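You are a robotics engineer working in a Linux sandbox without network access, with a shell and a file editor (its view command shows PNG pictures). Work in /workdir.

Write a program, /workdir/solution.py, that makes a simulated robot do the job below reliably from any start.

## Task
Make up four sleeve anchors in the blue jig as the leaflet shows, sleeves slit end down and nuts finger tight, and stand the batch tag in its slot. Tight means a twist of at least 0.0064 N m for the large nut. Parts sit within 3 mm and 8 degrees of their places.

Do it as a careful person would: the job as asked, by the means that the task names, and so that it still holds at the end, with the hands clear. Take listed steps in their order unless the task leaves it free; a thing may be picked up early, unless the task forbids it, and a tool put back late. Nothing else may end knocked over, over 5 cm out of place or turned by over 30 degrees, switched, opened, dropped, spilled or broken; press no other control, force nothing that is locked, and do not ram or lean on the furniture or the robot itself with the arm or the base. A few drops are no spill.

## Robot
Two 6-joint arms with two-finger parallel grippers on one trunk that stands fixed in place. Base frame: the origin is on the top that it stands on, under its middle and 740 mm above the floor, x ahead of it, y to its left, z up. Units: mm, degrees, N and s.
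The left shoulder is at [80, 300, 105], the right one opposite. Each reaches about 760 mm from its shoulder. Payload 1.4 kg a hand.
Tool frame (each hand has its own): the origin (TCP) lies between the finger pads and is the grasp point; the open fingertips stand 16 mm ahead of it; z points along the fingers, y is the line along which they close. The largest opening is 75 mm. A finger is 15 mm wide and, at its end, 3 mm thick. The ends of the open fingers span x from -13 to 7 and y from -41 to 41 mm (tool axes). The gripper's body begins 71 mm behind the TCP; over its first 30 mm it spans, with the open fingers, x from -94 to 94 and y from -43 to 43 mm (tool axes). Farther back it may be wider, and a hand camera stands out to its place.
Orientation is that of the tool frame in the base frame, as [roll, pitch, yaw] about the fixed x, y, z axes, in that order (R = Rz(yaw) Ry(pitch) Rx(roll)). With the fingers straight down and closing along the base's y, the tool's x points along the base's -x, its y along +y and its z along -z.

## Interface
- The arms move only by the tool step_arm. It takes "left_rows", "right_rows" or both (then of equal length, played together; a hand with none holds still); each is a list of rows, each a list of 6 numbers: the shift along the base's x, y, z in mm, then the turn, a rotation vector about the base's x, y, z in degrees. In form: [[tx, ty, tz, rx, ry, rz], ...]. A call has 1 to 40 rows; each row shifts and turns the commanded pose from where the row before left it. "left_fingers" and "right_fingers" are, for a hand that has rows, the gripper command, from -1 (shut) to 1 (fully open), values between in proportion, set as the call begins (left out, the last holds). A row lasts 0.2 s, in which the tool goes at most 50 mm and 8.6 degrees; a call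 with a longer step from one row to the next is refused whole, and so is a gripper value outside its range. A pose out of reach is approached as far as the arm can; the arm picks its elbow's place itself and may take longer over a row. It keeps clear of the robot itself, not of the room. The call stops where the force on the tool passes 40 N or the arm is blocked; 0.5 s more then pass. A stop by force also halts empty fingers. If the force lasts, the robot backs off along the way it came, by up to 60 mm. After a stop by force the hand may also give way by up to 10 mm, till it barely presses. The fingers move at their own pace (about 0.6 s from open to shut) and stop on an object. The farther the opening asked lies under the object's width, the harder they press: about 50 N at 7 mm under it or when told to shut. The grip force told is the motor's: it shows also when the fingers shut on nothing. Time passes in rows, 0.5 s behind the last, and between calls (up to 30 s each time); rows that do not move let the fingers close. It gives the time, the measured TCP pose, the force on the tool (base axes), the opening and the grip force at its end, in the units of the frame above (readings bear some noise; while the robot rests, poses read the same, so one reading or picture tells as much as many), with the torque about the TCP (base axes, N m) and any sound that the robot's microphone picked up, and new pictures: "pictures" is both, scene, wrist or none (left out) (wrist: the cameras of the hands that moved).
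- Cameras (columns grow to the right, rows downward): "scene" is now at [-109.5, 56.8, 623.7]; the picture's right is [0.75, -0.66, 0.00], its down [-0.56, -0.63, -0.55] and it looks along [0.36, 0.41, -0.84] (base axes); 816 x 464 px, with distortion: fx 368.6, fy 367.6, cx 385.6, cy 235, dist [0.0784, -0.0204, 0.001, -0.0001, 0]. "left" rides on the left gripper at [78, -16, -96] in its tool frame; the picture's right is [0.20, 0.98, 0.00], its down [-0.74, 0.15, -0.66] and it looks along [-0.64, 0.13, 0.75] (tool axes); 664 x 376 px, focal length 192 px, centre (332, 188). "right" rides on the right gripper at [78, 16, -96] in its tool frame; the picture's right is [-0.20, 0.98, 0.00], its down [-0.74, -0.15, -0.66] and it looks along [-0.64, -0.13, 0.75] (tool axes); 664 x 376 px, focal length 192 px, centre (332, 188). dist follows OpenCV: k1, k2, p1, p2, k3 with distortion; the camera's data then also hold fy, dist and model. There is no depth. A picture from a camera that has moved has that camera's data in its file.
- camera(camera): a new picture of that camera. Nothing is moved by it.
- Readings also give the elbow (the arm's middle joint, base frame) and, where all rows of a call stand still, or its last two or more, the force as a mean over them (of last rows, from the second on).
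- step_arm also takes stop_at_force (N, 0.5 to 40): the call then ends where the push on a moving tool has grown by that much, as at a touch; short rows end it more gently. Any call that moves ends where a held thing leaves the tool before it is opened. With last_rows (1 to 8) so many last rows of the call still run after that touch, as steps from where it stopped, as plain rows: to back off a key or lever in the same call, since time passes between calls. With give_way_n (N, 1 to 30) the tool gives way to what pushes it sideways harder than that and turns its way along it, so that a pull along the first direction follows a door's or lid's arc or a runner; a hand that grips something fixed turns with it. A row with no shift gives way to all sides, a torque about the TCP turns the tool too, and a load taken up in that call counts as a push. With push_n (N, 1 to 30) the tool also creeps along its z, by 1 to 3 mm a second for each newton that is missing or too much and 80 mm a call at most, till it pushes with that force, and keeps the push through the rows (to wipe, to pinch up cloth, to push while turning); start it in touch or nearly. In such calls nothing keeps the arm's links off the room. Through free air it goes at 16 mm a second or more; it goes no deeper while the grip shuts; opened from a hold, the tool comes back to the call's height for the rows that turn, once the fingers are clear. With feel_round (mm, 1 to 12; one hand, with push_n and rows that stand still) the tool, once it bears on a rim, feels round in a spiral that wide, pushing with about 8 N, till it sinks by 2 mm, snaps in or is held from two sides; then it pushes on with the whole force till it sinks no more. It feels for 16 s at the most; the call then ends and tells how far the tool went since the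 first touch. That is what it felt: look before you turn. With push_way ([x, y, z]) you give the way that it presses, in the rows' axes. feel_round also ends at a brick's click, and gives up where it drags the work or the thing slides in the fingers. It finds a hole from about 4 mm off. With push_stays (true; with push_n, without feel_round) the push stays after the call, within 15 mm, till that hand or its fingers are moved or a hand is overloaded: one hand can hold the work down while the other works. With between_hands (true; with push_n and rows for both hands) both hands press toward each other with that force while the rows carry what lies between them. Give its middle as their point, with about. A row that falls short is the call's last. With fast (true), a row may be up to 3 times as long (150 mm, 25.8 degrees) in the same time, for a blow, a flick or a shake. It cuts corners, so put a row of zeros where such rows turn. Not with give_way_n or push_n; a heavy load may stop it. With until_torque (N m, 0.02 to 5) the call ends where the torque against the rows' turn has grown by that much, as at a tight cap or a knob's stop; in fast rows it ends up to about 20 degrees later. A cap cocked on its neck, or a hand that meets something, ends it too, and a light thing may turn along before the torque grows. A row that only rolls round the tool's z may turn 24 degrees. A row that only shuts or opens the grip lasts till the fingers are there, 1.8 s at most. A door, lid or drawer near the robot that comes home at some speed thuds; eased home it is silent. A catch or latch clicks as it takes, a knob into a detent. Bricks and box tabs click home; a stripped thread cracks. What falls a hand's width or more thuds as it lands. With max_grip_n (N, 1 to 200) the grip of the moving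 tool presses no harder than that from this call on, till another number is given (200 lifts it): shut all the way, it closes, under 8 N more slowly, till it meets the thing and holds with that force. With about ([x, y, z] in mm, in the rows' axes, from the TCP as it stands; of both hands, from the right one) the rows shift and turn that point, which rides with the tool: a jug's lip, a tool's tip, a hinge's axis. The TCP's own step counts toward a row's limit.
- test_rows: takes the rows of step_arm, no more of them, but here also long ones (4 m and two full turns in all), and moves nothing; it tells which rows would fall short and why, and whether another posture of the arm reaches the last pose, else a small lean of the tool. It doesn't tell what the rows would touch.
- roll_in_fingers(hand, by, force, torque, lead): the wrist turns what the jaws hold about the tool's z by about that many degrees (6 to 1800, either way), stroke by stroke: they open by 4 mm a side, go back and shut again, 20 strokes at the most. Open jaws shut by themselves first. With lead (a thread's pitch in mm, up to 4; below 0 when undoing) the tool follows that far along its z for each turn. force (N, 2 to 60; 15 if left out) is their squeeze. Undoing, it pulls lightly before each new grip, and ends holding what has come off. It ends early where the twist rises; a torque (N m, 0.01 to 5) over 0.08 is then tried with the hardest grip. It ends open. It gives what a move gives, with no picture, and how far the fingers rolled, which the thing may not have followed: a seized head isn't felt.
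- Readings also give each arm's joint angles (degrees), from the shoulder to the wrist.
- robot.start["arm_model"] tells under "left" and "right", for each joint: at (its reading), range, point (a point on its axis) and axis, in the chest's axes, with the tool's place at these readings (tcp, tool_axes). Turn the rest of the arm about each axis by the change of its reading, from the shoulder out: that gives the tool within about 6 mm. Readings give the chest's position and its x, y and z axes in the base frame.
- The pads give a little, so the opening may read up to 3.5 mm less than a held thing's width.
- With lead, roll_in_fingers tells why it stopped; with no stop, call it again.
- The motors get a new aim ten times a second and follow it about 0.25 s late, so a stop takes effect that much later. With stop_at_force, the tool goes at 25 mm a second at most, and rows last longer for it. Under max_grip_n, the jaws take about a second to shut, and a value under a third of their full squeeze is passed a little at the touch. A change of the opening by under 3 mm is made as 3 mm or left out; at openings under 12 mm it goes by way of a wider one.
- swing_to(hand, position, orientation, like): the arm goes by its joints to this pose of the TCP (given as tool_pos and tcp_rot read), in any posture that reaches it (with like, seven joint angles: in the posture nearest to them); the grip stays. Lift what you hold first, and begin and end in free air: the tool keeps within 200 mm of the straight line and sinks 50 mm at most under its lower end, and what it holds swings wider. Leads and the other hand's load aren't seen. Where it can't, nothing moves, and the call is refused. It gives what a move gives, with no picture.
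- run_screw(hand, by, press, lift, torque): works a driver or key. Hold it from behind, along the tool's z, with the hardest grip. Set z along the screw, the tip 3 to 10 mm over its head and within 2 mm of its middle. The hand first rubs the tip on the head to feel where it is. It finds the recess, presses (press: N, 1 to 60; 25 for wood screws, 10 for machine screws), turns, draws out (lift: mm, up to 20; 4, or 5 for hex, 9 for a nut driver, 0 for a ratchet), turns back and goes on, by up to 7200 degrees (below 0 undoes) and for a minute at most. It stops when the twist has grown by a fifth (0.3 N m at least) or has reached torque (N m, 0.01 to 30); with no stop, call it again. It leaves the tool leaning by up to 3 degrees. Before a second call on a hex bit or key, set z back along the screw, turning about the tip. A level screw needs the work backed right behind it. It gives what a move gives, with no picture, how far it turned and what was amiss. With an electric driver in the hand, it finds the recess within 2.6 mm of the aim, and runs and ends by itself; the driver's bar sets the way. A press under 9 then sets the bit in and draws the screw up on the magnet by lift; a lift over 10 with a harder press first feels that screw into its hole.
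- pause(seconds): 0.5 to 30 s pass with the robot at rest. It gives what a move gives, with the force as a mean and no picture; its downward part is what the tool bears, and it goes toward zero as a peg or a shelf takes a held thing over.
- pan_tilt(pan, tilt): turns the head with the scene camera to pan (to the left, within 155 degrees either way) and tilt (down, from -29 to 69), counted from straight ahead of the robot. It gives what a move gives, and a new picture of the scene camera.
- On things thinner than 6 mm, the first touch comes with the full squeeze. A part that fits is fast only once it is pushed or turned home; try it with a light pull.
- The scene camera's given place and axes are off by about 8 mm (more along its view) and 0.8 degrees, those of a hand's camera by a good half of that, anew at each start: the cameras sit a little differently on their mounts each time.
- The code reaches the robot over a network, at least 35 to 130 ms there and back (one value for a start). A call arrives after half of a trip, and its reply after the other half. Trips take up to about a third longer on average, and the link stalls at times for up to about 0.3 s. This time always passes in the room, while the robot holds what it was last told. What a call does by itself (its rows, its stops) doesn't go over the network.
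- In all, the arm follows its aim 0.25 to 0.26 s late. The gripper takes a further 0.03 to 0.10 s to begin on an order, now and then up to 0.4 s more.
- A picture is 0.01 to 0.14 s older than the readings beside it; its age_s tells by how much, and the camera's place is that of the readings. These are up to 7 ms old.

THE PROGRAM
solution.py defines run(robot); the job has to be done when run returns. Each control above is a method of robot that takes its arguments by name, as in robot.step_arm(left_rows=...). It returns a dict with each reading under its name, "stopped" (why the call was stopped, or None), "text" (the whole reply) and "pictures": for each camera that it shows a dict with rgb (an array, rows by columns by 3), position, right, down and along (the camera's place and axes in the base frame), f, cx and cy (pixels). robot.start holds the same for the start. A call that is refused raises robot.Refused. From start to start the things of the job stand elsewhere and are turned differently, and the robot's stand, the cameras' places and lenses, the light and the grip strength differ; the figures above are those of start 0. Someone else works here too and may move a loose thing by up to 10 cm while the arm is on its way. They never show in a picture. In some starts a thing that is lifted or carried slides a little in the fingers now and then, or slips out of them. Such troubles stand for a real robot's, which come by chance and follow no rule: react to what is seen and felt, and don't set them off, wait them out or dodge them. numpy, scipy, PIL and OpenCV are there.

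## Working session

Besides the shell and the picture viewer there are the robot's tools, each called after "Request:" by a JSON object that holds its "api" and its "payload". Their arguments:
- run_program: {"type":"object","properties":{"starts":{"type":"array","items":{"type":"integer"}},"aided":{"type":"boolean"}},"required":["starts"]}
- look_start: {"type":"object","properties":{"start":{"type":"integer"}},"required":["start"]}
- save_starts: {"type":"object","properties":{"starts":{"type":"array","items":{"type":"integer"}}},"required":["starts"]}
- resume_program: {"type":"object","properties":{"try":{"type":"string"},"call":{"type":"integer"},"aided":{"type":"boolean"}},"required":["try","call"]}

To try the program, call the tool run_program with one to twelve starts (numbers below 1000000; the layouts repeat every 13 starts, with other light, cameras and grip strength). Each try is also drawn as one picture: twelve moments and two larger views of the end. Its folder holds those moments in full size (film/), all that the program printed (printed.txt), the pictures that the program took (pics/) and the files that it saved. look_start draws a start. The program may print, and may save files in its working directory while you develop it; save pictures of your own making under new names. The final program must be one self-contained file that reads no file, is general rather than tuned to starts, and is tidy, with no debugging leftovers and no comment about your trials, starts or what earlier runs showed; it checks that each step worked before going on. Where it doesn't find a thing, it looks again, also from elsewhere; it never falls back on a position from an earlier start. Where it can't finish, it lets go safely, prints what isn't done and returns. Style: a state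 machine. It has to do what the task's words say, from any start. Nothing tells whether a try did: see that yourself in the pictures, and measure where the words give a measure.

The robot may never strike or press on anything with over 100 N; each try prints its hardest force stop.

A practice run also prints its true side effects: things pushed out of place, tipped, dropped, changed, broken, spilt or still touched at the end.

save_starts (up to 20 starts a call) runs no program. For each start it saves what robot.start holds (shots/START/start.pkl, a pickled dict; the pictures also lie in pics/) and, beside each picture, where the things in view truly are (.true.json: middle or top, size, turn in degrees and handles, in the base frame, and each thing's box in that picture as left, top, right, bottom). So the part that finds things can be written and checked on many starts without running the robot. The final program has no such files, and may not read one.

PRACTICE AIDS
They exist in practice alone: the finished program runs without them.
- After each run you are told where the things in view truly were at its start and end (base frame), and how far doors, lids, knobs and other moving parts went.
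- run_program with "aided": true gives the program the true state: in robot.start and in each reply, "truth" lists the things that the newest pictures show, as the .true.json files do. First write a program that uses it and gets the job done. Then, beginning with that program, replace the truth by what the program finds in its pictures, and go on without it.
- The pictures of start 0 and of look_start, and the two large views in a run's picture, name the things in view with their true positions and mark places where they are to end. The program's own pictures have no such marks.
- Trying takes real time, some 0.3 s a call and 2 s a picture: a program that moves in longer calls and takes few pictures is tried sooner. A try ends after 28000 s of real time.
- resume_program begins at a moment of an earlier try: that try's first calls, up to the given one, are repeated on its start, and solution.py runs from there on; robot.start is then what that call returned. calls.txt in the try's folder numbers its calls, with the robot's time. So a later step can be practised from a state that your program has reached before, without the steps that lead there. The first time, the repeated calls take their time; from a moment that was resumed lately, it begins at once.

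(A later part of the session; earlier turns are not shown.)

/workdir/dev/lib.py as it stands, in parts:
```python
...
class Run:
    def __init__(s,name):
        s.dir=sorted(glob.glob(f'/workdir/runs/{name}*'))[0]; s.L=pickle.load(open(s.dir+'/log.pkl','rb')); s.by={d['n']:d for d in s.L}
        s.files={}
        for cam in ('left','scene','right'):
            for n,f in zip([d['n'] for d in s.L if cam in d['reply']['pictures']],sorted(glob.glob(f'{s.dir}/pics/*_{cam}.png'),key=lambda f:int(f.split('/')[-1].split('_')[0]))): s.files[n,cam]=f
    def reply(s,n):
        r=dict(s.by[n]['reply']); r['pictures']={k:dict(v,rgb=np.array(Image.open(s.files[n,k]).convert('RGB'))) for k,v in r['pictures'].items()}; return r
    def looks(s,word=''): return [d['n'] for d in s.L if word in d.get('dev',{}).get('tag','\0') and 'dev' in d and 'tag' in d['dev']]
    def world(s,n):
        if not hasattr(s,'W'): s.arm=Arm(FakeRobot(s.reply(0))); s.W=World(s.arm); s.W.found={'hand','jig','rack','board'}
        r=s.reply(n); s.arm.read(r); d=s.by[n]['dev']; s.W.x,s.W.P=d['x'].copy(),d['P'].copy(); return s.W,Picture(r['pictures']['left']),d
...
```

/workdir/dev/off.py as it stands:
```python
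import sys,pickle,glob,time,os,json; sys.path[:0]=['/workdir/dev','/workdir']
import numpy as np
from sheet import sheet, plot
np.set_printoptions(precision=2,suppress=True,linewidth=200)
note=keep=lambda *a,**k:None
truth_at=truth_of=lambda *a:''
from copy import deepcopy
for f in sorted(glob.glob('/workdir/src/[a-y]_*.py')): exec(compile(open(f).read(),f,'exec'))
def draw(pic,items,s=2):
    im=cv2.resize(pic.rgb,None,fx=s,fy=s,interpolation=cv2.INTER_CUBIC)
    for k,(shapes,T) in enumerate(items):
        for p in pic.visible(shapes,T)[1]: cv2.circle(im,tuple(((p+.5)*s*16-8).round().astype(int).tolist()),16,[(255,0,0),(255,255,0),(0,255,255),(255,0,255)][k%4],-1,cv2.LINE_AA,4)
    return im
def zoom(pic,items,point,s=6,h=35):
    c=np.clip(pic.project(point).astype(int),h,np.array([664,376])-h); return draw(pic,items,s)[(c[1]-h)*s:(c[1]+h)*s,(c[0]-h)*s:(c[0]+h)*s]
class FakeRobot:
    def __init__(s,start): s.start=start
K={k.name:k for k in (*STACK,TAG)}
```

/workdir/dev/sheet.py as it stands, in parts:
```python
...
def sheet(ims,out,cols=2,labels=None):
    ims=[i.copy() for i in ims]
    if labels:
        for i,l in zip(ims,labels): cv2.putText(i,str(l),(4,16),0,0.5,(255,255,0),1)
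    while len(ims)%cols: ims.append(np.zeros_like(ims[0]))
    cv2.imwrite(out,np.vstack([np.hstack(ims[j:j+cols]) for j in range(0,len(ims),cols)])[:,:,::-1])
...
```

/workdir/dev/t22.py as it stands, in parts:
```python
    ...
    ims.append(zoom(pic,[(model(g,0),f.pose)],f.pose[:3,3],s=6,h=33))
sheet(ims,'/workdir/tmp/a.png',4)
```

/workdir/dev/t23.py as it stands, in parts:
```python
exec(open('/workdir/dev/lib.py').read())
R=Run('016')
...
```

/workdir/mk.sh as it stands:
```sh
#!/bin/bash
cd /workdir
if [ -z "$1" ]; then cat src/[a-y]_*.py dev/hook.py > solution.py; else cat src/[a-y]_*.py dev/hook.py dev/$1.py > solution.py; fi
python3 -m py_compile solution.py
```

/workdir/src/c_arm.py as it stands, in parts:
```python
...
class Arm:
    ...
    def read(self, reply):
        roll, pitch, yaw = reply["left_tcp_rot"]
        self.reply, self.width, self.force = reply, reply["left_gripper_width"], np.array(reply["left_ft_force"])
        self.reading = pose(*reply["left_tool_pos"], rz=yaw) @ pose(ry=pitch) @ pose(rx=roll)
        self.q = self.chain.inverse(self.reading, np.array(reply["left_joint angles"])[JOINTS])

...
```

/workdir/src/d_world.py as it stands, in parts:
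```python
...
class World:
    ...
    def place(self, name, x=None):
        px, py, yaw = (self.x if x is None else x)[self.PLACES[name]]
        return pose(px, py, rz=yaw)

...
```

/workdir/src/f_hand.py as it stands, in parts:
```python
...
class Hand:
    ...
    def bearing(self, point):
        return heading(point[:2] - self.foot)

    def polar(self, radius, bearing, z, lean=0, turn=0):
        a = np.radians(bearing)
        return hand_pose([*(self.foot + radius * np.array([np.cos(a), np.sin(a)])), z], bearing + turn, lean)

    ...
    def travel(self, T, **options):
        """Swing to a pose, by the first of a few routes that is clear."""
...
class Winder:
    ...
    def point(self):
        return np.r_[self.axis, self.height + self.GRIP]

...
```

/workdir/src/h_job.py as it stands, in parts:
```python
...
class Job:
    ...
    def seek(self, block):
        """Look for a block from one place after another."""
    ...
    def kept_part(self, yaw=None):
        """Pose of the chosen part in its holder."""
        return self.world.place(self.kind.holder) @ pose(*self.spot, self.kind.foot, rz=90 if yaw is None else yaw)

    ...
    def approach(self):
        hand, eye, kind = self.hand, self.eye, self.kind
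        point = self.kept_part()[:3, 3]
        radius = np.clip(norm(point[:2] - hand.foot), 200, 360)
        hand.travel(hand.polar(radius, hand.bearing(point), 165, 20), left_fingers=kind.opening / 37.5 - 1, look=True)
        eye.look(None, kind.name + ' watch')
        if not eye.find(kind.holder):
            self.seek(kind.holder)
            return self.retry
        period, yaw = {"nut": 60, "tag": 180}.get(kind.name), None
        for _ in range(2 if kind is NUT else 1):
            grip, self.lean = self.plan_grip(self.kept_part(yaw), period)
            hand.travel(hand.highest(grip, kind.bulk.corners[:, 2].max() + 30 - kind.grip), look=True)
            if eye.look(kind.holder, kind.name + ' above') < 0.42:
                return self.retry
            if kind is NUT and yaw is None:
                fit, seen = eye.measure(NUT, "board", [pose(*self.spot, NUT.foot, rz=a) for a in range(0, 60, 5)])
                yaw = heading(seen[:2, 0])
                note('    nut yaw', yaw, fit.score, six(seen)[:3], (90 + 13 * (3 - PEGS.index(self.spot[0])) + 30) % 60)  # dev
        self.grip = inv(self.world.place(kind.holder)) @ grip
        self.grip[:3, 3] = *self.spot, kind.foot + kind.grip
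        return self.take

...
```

Request:
{"api": "run_program", "payload": {"starts": [0], "aided": true}}

```text
start 0: the program ran to its end; ended at 614 s after 367 calls; force stops 0; side effects: none; picture: runs/017_start0/film.png
truly, at the start (base frame, mm): long anchor bolt middle [305.0, 93.0, 58.0], turned 114.0 degrees; long slit sleeve middle [329.0, 38.0, 46.0], turned 124.0 degrees; large washer middle [297.0, 581.0, 24.0], turned 92.0 degrees; long anchor bolt middle [254.0, 70.0, 58.0], turned 114.0 degrees; long slit sleeve middle [278.0, 15.0, 46.0], turned 89.0 degrees; large washer middle [241.0, 578.0, 24.0], turned 92.0 degrees; long anchor bolt middle [203.0, 47.0, 58.0], turned 114.0 degrees; long slit sleeve middle [227.0, -8.0, 46.0], turned 149.0 degrees; large washer middle [185.0, 576.0, 24.0], turned 92.0 degrees; long anchor bolt middle [151.0, 24.0, 58.0], turned 114.0 degrees; long slit sleeve middle [176.0, -31.0, 46.0], turned 114.0 degrees; large washer middle [129.0, 574.0, 24.0], turned 92.0 degrees; batch tag middle [70.0, 599.0, 42.0], turned 92.0 degrees; large nut middle [295.0, 637.0, 19.0], turned 92.0 degrees; large nut middle [239.0, 634.0, 19.0], turned 105.0 degrees; large nut middle [183.0, 632.0, 19.0], turned 118.0 degrees
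truly, at the end (base frame, mm): long anchor bolt middle [215.0, 226.0, 58.0], turned 172.0 degrees; long slit sleeve middle [215.0, 226.0, 57.0], turned -177.0 degrees; large washer middle [214.0, 226.0, 96.0], turned 13.0 degrees; long anchor bolt middle [215.0, 338.0, 58.0], turned 143.0 degrees; long slit sleeve middle [215.0, 338.0, 57.0], turned -178.0 degrees; large washer middle [215.0, 282.0, 96.0], turned 17.0 degrees; long anchor bolt middle [215.0, 282.0, 58.0], turned -137.0 degrees; long slit sleeve middle [215.0, 282.0, 57.0], turned -138.0 degrees; large washer middle [214.0, 338.0, 96.0], turned 28.0 degrees; batch tag middle [70.0, 599.0, 42.0], turned 92.0 degrees; large nut middle [239.0, 634.0, 19.0], turned 105.0 degrees; large nut middle [183.0, 631.0, 19.0], turned 118.0 degrees; large nut middle [127.0, 629.0, 19.0], turned 131.0 degrees; red box middle [215.0, -280.0, 21.0], turned -176.0 degrees; counter tray right front ear middle [307.0, -474.0, 2.0], turned to 0.0 degrees (shut 90.0, open 0.0); counter tray right outer wall middle [215.0, -470.0, 2.0], turned to 0.0 degrees (shut 90.0, open 0.0)
truly, parts that move: counter tray right front ear turns from 90 (shut) to 0 (open) degrees: 0 at the start, 0 to 0 on the way, 0 at the end; counter tray right outer wall turns from 90 (shut) to 0 (open) degrees: 0 at the start, 0 to 0 on the way, 0 at the end
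Stopping: the nut could not be fitted.
Not done: the nut at 28 mm along the jig.
Not done: the nut at -28 mm along the jig.
Not done: the nut at 84 mm along the jig.
Not done: the nut at -84 mm along the jig.
Not done: the tag at 151 mm along the jig.
```

```bash
cd /workdir; grep -E "gauge" runs/017_start0/dev.txt | cut -c1-220; awk '/APPROACH nut/{c++} c>=1' runs/017_start0/dev.txt | head -90
```

```text
    gauge 0.60/52 13 [-0.15  0.08  0.15  0.05  0.12 -0.  ] other 0.60/52 13 [-0.15  0.08  0.15  0.05  0.12 -0.  ] ('TRUTH', [12.6, 3.6, 1.0], 0)
    gauge 0.92/51 29 [ 0.8   0.22  0.25  0.12 -0.65 -0.  ] other 0.91/51 29 [ 0.81  0.22  0.27  0.11 -0.62 -0.  ] ('TRUTH', [12.0, 1.8, -0.0], 1)
    gauge 0.88/51 27 [ 0.07  0.    0.36 -0.   -0.03  0.  ] other 0.86/52 26 [ 0.35  0.05 -0.03  0.03 -0.26 -0.  ] ('TRUTH', [12.0, 1.7, -0.3], 0)
    gauge 0.84/51 25 [ 0.03  0.09  0.42  0.07  0.02 -0.  ] other 0.82/52 25 [ 0.27  0.13  0.09  0.09 -0.16 -0.  ] ('TRUTH', [11.7, 0.8, -0.6], 1)
    gauge 0.73/49 18 [-0.09 -0.23  0.02 -0.13  0.1   0.  ] other 0.73/49 18 [-0.09 -0.23  0.02 -0.13  0.1   0.  ] ('TRUTH', [12.5, 3.7, -0.2], 1)
    gauge 0.90/49 27 [ 0.5  -0.08 -0.05 -0.07 -0.41  0.  ] other 0.90/49 27 [ 0.49 -0.07 -0.05 -0.07 -0.4   0.  ] ('TRUTH', [12.2, 1.6, -0.2], 1)
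    gauge 0.81/49 23 [-0.2   0.08 -0.15  0.05  0.17 -0.  ] other 0.80/49 22 [-0.22  0.06 -0.13  0.04  0.17 -0.  ] ('TRUTH', [12.1, 1.8, -0.8], 1)
    gauge 0.76/49 20 [-0.24 -0.04 -0.14 -0.03  0.22  0.  ] other 0.74/52 20 [ 0.74  0.18 -1.61  0.11 -0.51 -0.  ] ('TRUTH', [11.6, 1.0, -0.7], 1)
    gauge 0.76/51 21 [ 0.16  0.07 -0.18  0.02 -0.22  0.  ] other 0.76/51 21 [ 0.16  0.07 -0.18  0.02 -0.22  0.  ] ('TRUTH', [12.2, 3.0, 0.5], 1)
    gauge 0.89/51 28 [ 0.39  0.18 -0.14  0.09 -0.36  0.  ] other 0.89/51 28 [ 0.31  0.17 -0.03  0.08 -0.31  0.  ] ('TRUTH', [11.4, 1.3, -0.2], 0)
    gauge 0.89/51 27 [-0.38  0.12 -0.18  0.06  0.27 -0.  ] other 0.89/51 28 [-0.4   0.12 -0.14  0.06  0.27 -0.  ] ('TRUTH', [11.5, 0.5, -0.3], 0)
    gauge 0.84/51 25 [-0.47  0.1  -0.17  0.05  0.35 -0.  ] other 0.84/51 25 [-0.5   0.1  -0.11  0.05  0.37 -0.  ] ('TRUTH', [11.4, 1.2, -1.1], 1)
    gauge 0.87/50 26 [ 0.27 -0.09  0.07 -0.07 -0.23  0.  ] other 0.87/50 26 [ 0.27 -0.09  0.07 -0.07 -0.23  0.  ] ('TRUTH', [11.8, 2.2, 0.7], 1)
    gauge 0.87/50 26 [ 0.29  0.17  0.14  0.09 -0.22 -0.  ] other 0.87/50 26 [ 0.32  0.17  0.11  0.1  -0.24 -0.  ] ('TRUTH', [12.0, 1.0, 0.4], 1)
    gauge 0.88/49 26 [-0.44  0.1   0.17  0.07  0.37 -0.  ] other 0.88/49 26 [-0.39  0.1   0.11  0.07  0.36 -0.  ] ('TRUTH', [11.5, 1.1, -0.2], 0)
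    gauge 0.82/50 24 [-0.48  0.13  0.11  0.08  0.37 -0.  ] other 0.82/50 24 [-0.4   0.15  0.01  0.09  0.31 -0.  ] ('TRUTH', [11.9, 1.2, 0.1], 1)
    gauge 0.89/38 20 [ 0.48  0.12  0.37  0.07 -0.4   0.  ] other 0.89/38 20 [ 0.48  0.12  0.37  0.07 -0.4   0.  ] ('TRUTH', [14.2, 2.8, -0.0], 1)
    gauge 0.77/38 16 [ 0.48  0.17  0.55  0.11 -0.47  0.  ] other 0.81/38 18 [ 0.83  0.22  0.09  0.15 -0.88 -0.  ] ('TRUTH', [12.4, 1.4, -0.6], 0)
    gauge 0.78/38 16 [ 0.35  0.1   0.8   0.06 -0.31  0.  ] other 0.83/38 18 [ 0.97  0.18  0.07  0.13 -1.01 -0.  ] ('TRUTH', [12.1, 1.5, -1.1], 1)
    gauge 0.73/38 14 [ 0.32  0.09  0.81  0.06 -0.33 -0.  ] other 0.75/38 15 [ 0.64  0.15  0.01  0.1  -0.68 -0.  ] ('TRUTH', [12.3, 1.5, -1.2], 0)
    gauge 0.79/40 18 [ 0.69  0.03  0.02  0.02 -0.66 -0.  ] other 0.79/40 18 [ 0.69  0.03  0.02  0.02 -0.66 -0.  ] ('TRUTH', [14.0, 3.0, -0.5], 0)
    gauge 0.82/40 19 [ 0.76  0.11 -0.05  0.08 -0.77 -0.  ] other 0.82/40 19 [ 0.77  0.11 -0.07  0.08 -0.78 -0.  ] ('TRUTH', [11.7, 0.9, -0.5], 1)
    gauge 0.80/40 18 [ 0.75  0.12 -0.04  0.08 -0.76 -0.  ] other 0.80/40 18 [ 0.72  0.12 -0.03  0.08 -0.73 -0.  ] ('TRUTH', [11.8, 1.9, -0.4], 1)
    gauge 0.73/40 15 [ 0.54  0.09 -0.12  0.06 -0.54 -0.  ] other 0.73/40 15 [ 0.56  0.1  -0.1   0.07 -0.56 -0.  ] ('TRUTH', [12.0, 1.4, -0.8], 1)
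    gauge 0.70/38 13 [ 0.61  0.08  0.1   0.05 -0.6  -0.  ] other 0.70/38 13 [ 0.61  0.08  0.1   0.05 -0.6  -0.  ] ('TRUTH', [12.6, 2.7, -0.2], 1)
    gauge 0.66/39 12 [ 0.84  0.06 -0.06  0.04 -0.86 -0.  ] other 0.70/36 12 [-0.17 -0.03  1.38 -0.02  0.11  0.  ] ('TRUTH', [11.9, 1.0, -0.6], 1)
    gauge 0.73/39 15 [ 0.82  0.09 -0.14  0.06 -0.83 -0.  ] other 0.73/39 15 [ 0.82  0.09 -0.13  0.06 -0.83 -0.  ] ('TRUTH', [11.7, 1.2, -0.3], 1)
    gauge 0.62/38 10 [ 0.45  0.02 -0.24  0.01 -0.45  0.  ] other 0.71/36 13 [ 0.    0.02  1.41  0.02 -0.06 -0.  ] ('TRUTH', [11.1, 1.1, -0.5], 1)
    gauge 0.83/40 19 [ 0.48 -0.16  0.23 -0.13 -0.44 -0.  ] other 0.83/40 19 [ 0.48 -0.16  0.23 -0.13 -0.44 -0.  ] ('TRUTH', [12.9, 2.1, 0.0], 1)
    gauge 0.87/40 21 [ 0.79 -0.07  0.32 -0.05 -0.74  0.  ] other 0.87/40 21 [ 0.81 -0.07  0.3  -0.04 -0.73  0.  ] ('TRUTH', [12.4, 1.4, -0.6], 1)
    gauge 0.87/40 21 [ 0.67 -0.02  0.36 -0.02 -0.65 -0.  ] other 0.88/40 21 [ 0.69 -0.01  0.33 -0.02 -0.64 -0.  ] ('TRUTH', [12.2, 2.0, -0.6], 1)
    gauge 0.81/40 18 [ 0.52 -0.03  0.36 -0.02 -0.51  0.  ] other 0.82/40 19 [ 0.55 -0.03  0.31 -0.03 -0.49 -0.  ] ('TRUTH', [12.2, 1.0, 0.2], 1)
    gauge 0.72/36 13 [ 0.05 -0.03  0.02 -0.01 -0.09  0.  ] other 0.72/36 13 [ 0.05 -0.03  0.02 -0.01 -0.09  0.  ] ('TRUTH', [11.4, 0.6, -1.3], 1)
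    gauge 0.90/36 20 [0.01 0.04 0.18 0.01 0.04 0.  ] other 0.90/36 20 [ 0.01  0.04  0.18  0.01  0.03 -0.  ] ('TRUTH', [12.0, 2.2, -0.9], 0)
    gauge 0.89/36 19 [-0.04  0.02  0.17  0.    0.09 -0.  ] other 0.90/36 20 [0.01 0.02 0.12 0.   0.04 0.  ] ('TRUTH', [11.9, 0.7, -1.9], 0)
    gauge 0.83/36 17 [-0.05  0.03  0.18  0.    0.05  0.  ] other 0.83/36 17 [-0.02  0.04  0.13  0.    0.02 -0.  ] ('TRUTH', [11.9, 1.5, -1.4], 0)
    gauge 0.78/36 16 [ 0.06  0.02  0.15  0.    0.01 -0.  ] other 0.78/36 16 [ 0.06  0.02  0.15  0.    0.01 -0.  ] ('TRUTH', [10.7, 0.9, -1.3], 1)
    gauge 0.86/35 18 [0.02 0.04 0.29 0.   0.09 0.  ] other 0.86/35 18 [ 0.05  0.04  0.24  0.    0.09 -0.  ] ('TRUTH', [12.4, 1.9, -0.5], 1)
    gauge 0.89/35 19 [-0.01  0.01  0.32 -0.    0.15 -0.  ] other 0.87/36 19 [ 0.07  0.02  0.23 -0.    0.1  -0.  ] ('TRUTH', [12.4, 1.2, -1.1], 1)
    gauge 0.80/36 16 [-0.    0.    0.29 -0.   -0.08 -0.  ] other 0.79/36 16 [ 0.08  0.01  0.18 -0.   -0.15 -0.  ] ('TRUTH', [12.3, 1.3, -1.3], 0)
    gauge 0.83/36 17 [ 0.28  0.01  0.71 -0.01 -0.09  0.  ] other 0.83/36 17 [ 0.28  0.01  0.71 -0.01 -0.09  0.  ] ('TRUTH', [10.5, 1.4, -1.0], 1)
    gauge 0.68/36 12 [0.04 0.04 0.92 0.01 0.19 0.  ] other 0.70/36 13 [-0.25  0.02  1.4   0.    0.42  0.  ] ('TRUTH', [12.2, 0.9, -0.9], 1)
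    gauge 0.68/36 12 [-0.    0.03  0.98  0.01  0.22 -0.  ] other 0.69/36 12 [-0.26  0.02  1.4   0.01  0.44 -0.  ] ('TRUTH', [12.6, 0.8, -0.8], 1)
    gauge 0.63/36 10 [-0.02  0.04  1.08  0.01  0.3  -0.  ] other 0.66/35 11 [-0.27  0.04  1.48  0.01  0.46  0.  ] ('TRUTH', [12.0, 1.3, -1.2], 0)
    gauge 0.74/36 14 [ 0.18  0.02  0.52  0.01 -0.03  0.  ] other 0.74/36 14 [ 0.18  0.02  0.52  0.01 -0.03  0.  ] ('TRUTH', [11.5, 1.5, -1.2], 1)
    gauge 0.67/36 12 [ 0.08 -0.01  0.65 -0.   -0.1  -0.  ] other 0.67/36 12 [ 0.2  -0.01  0.47 -0.   -0.22  0.  ] ('TRUTH', [12.9, 2.0, -0.3], 0)
    gauge 0.72/36 13 [ 0.03 -0.01  0.67  0.   -0.04 -0.  ] other 0.71/36 13 [ 0.19 -0.    0.47  0.   -0.18  0.  ] ('TRUTH', [12.3, 1.9, -1.2], 0)
    gauge 0.70/36 12 [ 0.03  0.01  0.76 -0.    0.09 -0.  ] other 0.69/36 12 [-0.3  -0.01  1.2  -0.    0.4   0.  ] ('TRUTH', [13.0, 1.6, -0.9], 0)
APPROACH nut (0, 28) t 561.60
    travel legs 1 gap 17.08
      . 348 [110.29 629.47 166.06] F [-0.5 -2.4 -2.1] w 36.80  
  [348] nut watch: h94 shift [-0.    0.01 -0.01]
    find board (np.float64(0.7), 84) None [178.26 603.26   2.32]
    travel legs 1 gap 94.69
      . 349 [153.58 542.73 211.97] F [-0.3  1.4  1.4] w 36.80  
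  [349] seek: h92 shift [-0.    0.01 -0.01]
    find board (np.float64(0.6), 237) None [177.87 603.86   2.41]
RETRY nut (0, 28) t 570.70
CHOOSE nut (0, 28) t 570.70
APPROACH nut (0, 28) t 570.70
    travel legs 1 gap 84.36
      . 350 [114.27 628.69 163.12] F [ 0.4 -5.  -2.6] w 36.80  
  [350] nut watch: h95 shift [-0.    0.01 -0.01]
    find board (np.float64(0.73), 85) None [178.12 603.11   2.24]
    travel legs 1 gap 93.86
      . 351 [154.62 541.62 209.13] F [-0.4  0.5  0.7] w 36.80  
  [351] seek: h91 shift [-0.    0.01 -0.01]
    find board (np.float64(0.59), 237) None [177.93 603.41   2.32]
RETRY nut (0, 28) t 575.50
CHOOSE nut (0, 28) t 575.50
APPROACH nut (0, 28) t 575.50
    travel legs 1 gap 84.36
      . 352 [115.41 629.77 165.62] F [ 0.4 -2.6 -2.1] w 36.80  
  [352] nut watch: h94 shift [-0.    0.01 -0.01]
    find board (np.float64(0.77), 84) None [178.   602.96   2.21]
    travel legs 1 gap 96.23
      . 353 [153.34 542.36 209.39] F [0.9 1.8 0.3] w 36.80  
  [353] seek: h92 shift [-0.    0.01 -0.01]
    find board (np.float64(0.59), 237) None [177.72 603.34   2.32]
RETRY nut (0, 28) t 580.30
CHOOSE nut (0, 28) t 580.30
APPROACH nut (0, 28) t 580.30
    travel legs 1 gap 84.36
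      . 354 [113.66 628.63 167.41] F [-0.1 -2.7 -0.7] w 36.80  
  [354] nut watch: h95 shift [-0.    0.01 -0.01]
    find board (np.float64(0.76), 84) None [177.85 603.01   2.19]
    travel legs 1 gap 96.84
      . 355 [156.97 543.18 209.06] F [0.2 1.5 0.1] w 36.80  
  [355] seek: h92 shift [-0.    0.01 -0.01]
    find board (np.float64(0.61), 238) None [177.75 603.23   2.32]
RETRY nut (0, 28) t 585.10
CHOOSE nut (0, 28) t 585.10
APPROACH nut (0, 28) t 585.10
    travel legs 1 gap 84.36
      . 356 [114.43 627.51 164.77] F [ 0.8 -1.9 -0.9] w 36.80  
  [356] nut watch: h94 shift [-0.    0.01 -0.01]
    find board (np.float64(0.78), 84) None [178.09 602.82   2.18]
    travel legs 1 gap 95.19
      . 357 [155.38 542.38 209.32] F [-0.2  1.8  1.1] w 36.80  
  [357] seek: h92 shift [-0.    0.01 -0.01]
    find board (np.float64(0.59), 237) None [177.82 603.21   2.31]
RETRY nut (0, 28) t 589.90
CHOOSE nut (0, 28) t 589.90
APPROACH nut (0, 28) t 589.90
    travel legs 1 gap 84.36
      . 358 [113.23 629.19 164.92] F [-0.6 -2.2 -1.3] w 36.80  
  [358] nut watch: h95 shift [-0.  0. -0.]
    find board (np.float64(0.74), 84) None [177.97 602.86   2.19]
    travel legs 1 gap 94.79
      . 359 [155.98 543.48 209.18] F [-0.4  2.4  1. ] w 36.80  
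  [359] seek: h91 shift [-0.  0. -0.]
    find board (np.float64(0.57), 237) None [177.86 603.3    2.29]
RETRY nut (0, 28) t 594.70
CHOOSE nut (0, 28) t 594.70
APPROACH nut (0, 28) t 594.70
    travel legs 1 gap 84.36
      . 360 [112.04 628.25 167.96] F [ 0.  -2.6 -1.5] w 36.80  
  [360] nut watch: h94 shift [-0.    0.01 -0.01]
    find board (np.float64(0.79), 84) None [178.02 602.92   2.2 ]
    travel legs 1 gap 96.67
      . 361 [155.2  541.95 209.02] F [-0.7  1.  -0.5] w 36.80  
  [361] seek: h93 shift [-0.    0.01 -0.01]
    find board (np.float64(0.62), 237) None [177.83 603.24   2.35]
RETRY nut (0, 28) t 599.50
CHOOSE nut (0, 28) t 599.50
APPROACH nut (0, 28) t 599.50
    travel legs 1 gap 84.36
      . 362 [114.44 629.87 165.06] F [ 0.8 -2.2  0.2] w 36.80  
  [362] nut watch: h94 shift [-0.    0.   -0.01]
    find board (np.float64(0.81), 83) None [177.9  602.86   2.18]
    travel legs 1 gap 95.44
      . 363 [153.26 543.45 209.28] F [-0.1  1.6  2.5] w 36.80  
  [363] seek: h93 shift [-0.    0.   -0.01]
    find board (np.float64(0.64), 237) None [177.65 603.16   2.32]
RETRY nut (0, 28) t 604.40
CHOOSE nut (0, 28) t 604.40
APPROACH nut (0, 28) t 604.40
    travel legs 1 gap 84.36
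```

View /workdir/runs/017_start0/film.png

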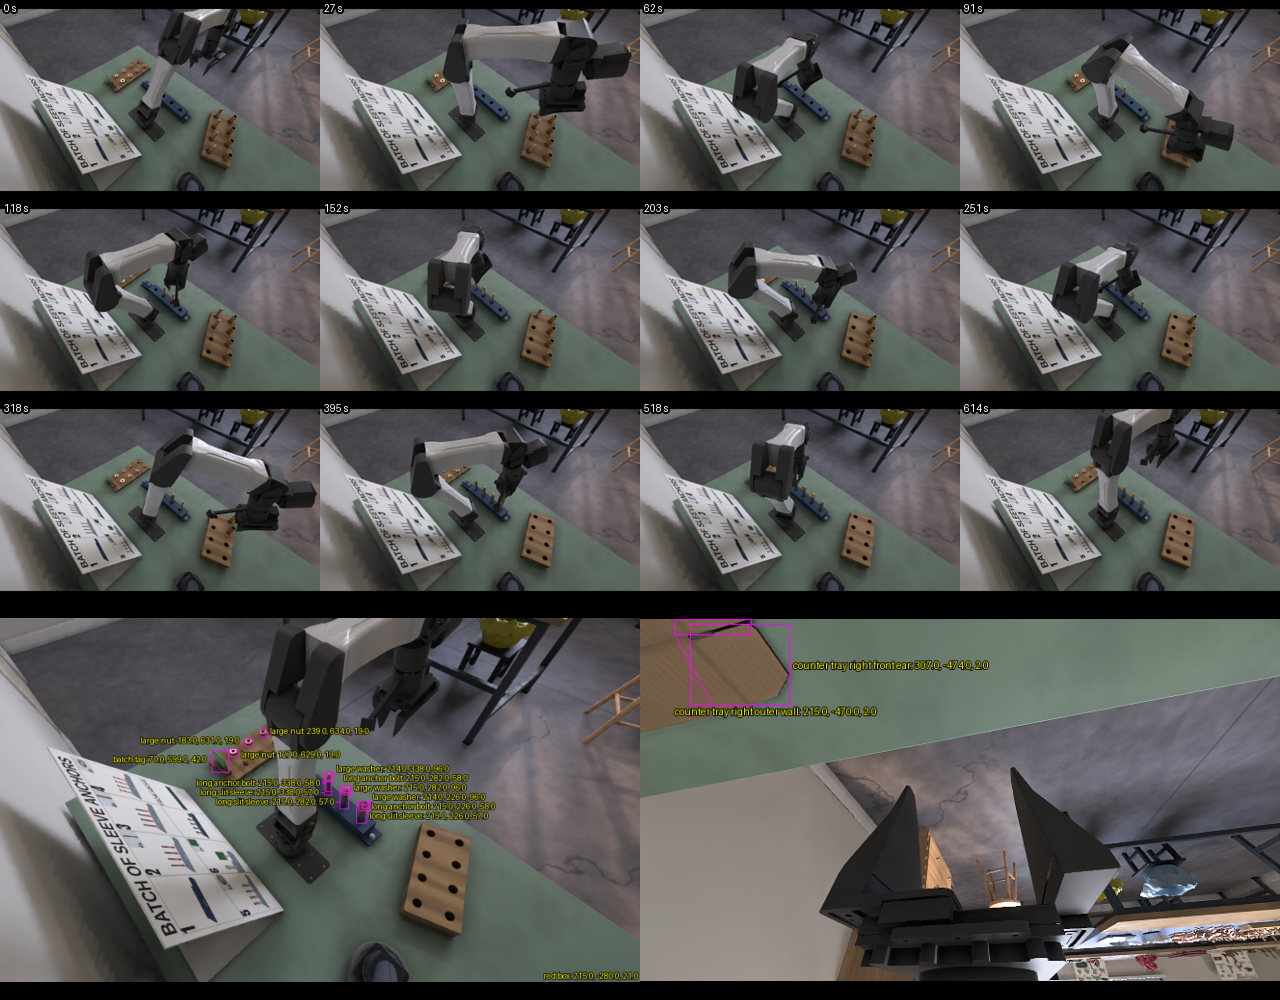

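```bash
cd /workdir; python3 - <<'E'
exec(open('/workdir/dev/lib.py').read())
R=Run('017'); ims=[]
for n in [R.looks('bolt watch')[0],R.looks('sleeve watch')[3],R.looks('washer watch')[0],R.looks('washer watch')[3],348,349]:
    ims.append(R.reply(n)['pictures']['left']['rgb'])
sheet(ims,'/workdir/tmp/a.png',2)
E
grep -E "find" runs/017_start0/dev.txt | head -20
```

```text
    find jig None (np.float64(0.58), 434) [210.01 312.37   0.08]
    find board None (np.float64(0.63), 318) [177.96 603.5    2.65]
    find rack None (np.float64(0.55), 759) [226.5   27.76  24.13]
    find rack (np.float64(0.56), 748) None [226.55  27.8   24.12]
    find rack (np.float64(0.58), 684) None [228.23  27.39  24.39]
    find rack (np.float64(0.55), 578) None [227.59  28.06  24.37]
    find rack (np.float64(0.57), 426) None [228.24  28.    24.21]
    find rack (np.float64(0.57), 349) None [227.89  28.83  24.06]
    find rack (np.float64(0.63), 293) None [226.53  28.5   24.07]
    find rack (np.float64(0.62), 243) None [226.88  28.72  24.27]
    find rack (np.float64(0.6), 157) None [227.35  28.39  24.08]
    find board (np.float64(0.66), 318) None [177.73 603.33   2.46]
    find board (np.float64(0.7), 243) None [178.78 603.66   2.25]
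    find board (np.float64(0.69), 189) None [178.71 603.21   2.29]
    find board (np.float64(0.77), 134) None [178.64 603.41   2.37]
    find board (np.float64(0.7), 84) None [178.26 603.26   2.32]
    find board (np.float64(0.6), 237) None [177.87 603.86   2.41]
    find board (np.float64(0.73), 85) None [178.12 603.11   2.24]
    find board (np.float64(0.59), 237) None [177.93 603.41   2.32]
    find board (np.float64(0.77), 84) None [178.   602.96   2.21]
```

View /workdir/tmp/a.png

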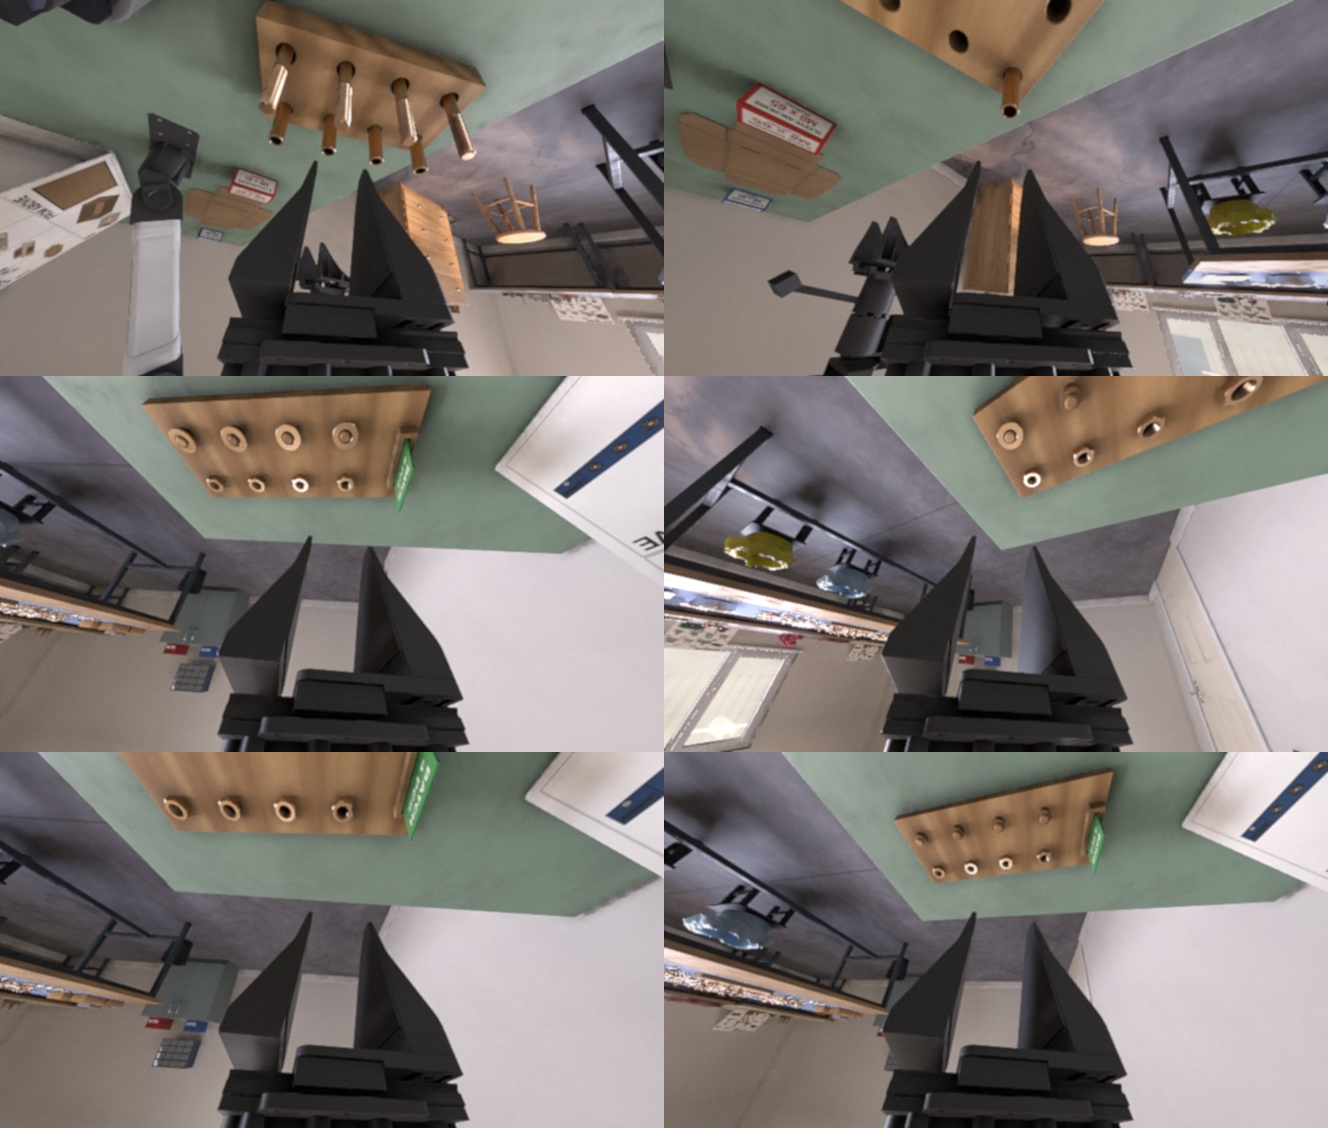

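```bash
cd /workdir; python3 - <<'E'
def sub(f,a,b):
    s=open(f).read(); assert s.count(a)==1,(f,a,s.count(a)); open(f,'w').write(s.replace(a,b))
f='src/h_job.py'
sub(f,'''        point = self.kept_part()[:3, 3]
        radius = np.clip(norm(point[:2] - hand.foot), 200, 360)
        hand.travel(hand.polar(radius, hand.bearing(point), 165, 20), left_fingers=kind.opening / 37.5 - 1, look=True)
''','''        middle = self.world.place(kind.holder)[:3, 3]
        radius = np.clip(norm(middle[:2] - hand.foot) - 55, 200, 310)
        hand.travel(hand.polar(radius, hand.bearing(middle), 165, 12), left_fingers=kind.opening / 37.5 - 1, look=True)
''')
sub(f,'''            self.seek(kind.holder)
            return self.retry
''','''            self.seek(kind.holder)
''')
E
./mk.sh; python3 dev/dry.py 0 2 6 8 10| grep todo
```

```text
0 8 todo 0 t 1503 calls 1002 cpu 13 margin 2.5 stops 0 gaps [13.82, 14.0, 14.43, 14.43] {'bolt': 7, 'sleeve': 3, 'washer': 13, 'nut': 11, 'tag': -1} legs [64, 0, 0]
2 8 todo 0 t 1525 calls 1002 cpu 14 margin 2.7 stops 0 gaps [14.1, 14.28, 14.42, 14.42] {'bolt': 7, 'sleeve': 3, 'washer': 13, 'nut': 11, 'tag': -1} legs [64, 0, 0]
6 9 todo 0 t 1507 calls 1002 cpu 13 margin 3.1 stops 0 gaps [13.58, 14.54, 14.71, 14.81] {'bolt': 7, 'sleeve': 5, 'washer': 13, 'nut': 11, 'tag': -1} legs [64, 0, 0]
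8 8 todo 0 t 1511 calls 1002 cpu 14 margin 2.5 stops 0 gaps [13.49, 14.06, 14.42, 14.42] {'bolt': 7, 'sleeve': 3, 'washer': 9, 'nut': 11, 'tag': -1} legs [64, 0, 0]
10 8 todo 0 t 1506 calls 1002 cpu 13 margin 2.5 stops 0 gaps [14.1, 14.42, 14.43, 14.78] {'bolt': 7, 'sleeve': 3, 'washer': 17, 'nut': 11, 'tag': -1} legs [64, 0, 0]
```

Request:
{"api": "run_program", "payload": {"starts": [2], "aided": true}}

```text
start 2: the program ran to its end; ended at 1548 s after 1091 calls; force stops 0; side effects: none; picture: runs/018_start2/film.png
truly, at the start (base frame, mm): long anchor bolt middle [280.0, -20.0, 58.0], turned 51.0 degrees; long slit sleeve middle [242.0, -67.0, 46.0], turned 61.0 degrees; large washer middle [352.0, 611.0, 24.0], turned 91.0 degrees; long anchor bolt middle [236.0, 15.0, 58.0], turned 51.0 degrees; long slit sleeve middle [198.0, -32.0, 46.0], turned 26.0 degrees; large washer middle [296.0, 610.0, 24.0], turned 91.0 degrees; long anchor bolt middle [192.0, 50.0, 58.0], turned 51.0 degrees; long slit sleeve middle [155.0, 3.0, 46.0], turned 86.0 degrees; large washer middle [240.0, 609.0, 24.0], turned 91.0 degrees; long anchor bolt middle [148.0, 85.0, 58.0], turned 51.0 degrees; long slit sleeve middle [111.0, 38.0, 46.0], turned 51.0 degrees; large washer middle [184.0, 608.0, 24.0], turned 91.0 degrees; batch tag middle [125.0, 635.0, 42.0], turned 91.0 degrees; large nut middle [351.0, 667.0, 19.0], turned 91.0 degrees; large nut middle [295.0, 666.0, 19.0], turned 104.0 degrees; large nut middle [239.0, 665.0, 19.0], turned 117.0 degrees
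truly, at the end (base frame, mm): long slit sleeve middle [215.0, 226.0, 57.0], turned -99.0 degrees; large washer middle [215.0, 226.0, 96.0], turned 138.0 degrees; long slit sleeve middle [215.0, 394.0, 57.0], turned -152.0 degrees; long slit sleeve middle [215.0, 282.0, 57.0], turned -20.0 degrees; large washer middle [215.0, 283.0, 96.0], turned -173.0 degrees; long slit sleeve middle [216.0, 338.0, 57.0], turned -132.0 degrees; large washer middle [216.0, 338.0, 96.0], turned -177.0 degrees; large nut middle [215.0, 226.0, 103.0], turned -26.0 degrees; large nut middle [215.0, 394.0, 103.0], turned -27.0 degrees; large nut middle [215.0, 282.0, 103.0], turned -66.0 degrees; large nut middle [215.0, 338.0, 103.0], turned -45.0 degrees; red box middle [215.0, -280.0, 21.0], turned -176.0 degrees; counter tray right front ear middle [307.0, -474.0, 2.0], turned to 0.0 degrees (shut 90.0, open 0.0); counter tray right inner wall middle [215.0, -406.0, 2.0], turned to 0.0 degrees (shut 90.0, open 0.0); counter tray right wall top middle [215.0, -438.0, 2.0], turned to 0.0 degrees (shut 90.0, open 0.0); counter tray right outer wall middle [215.0, -470.0, 2.0], turned to 0.0 degrees (shut 90.0, open 0.0)
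truly, parts that move: counter tray right front ear turns from 90 (shut) to 0 (open) degrees: 0 at the start, 0 to 0 on the way, 0 at the end; counter tray right inner wall turns from 90 (shut) to 0 (open) degrees: 0 at the start, 0 to 0 on the way, 0 at the end; counter tray right wall top turns from 90 (shut) to 0 (open) degrees: 0 at the start, 0 to 0 on the way, 0 at the end; counter tray right outer wall turns from 90 (shut) to 0 (open) degrees: 0 at the start, 0 to 0 on the way, 0 at the end
```

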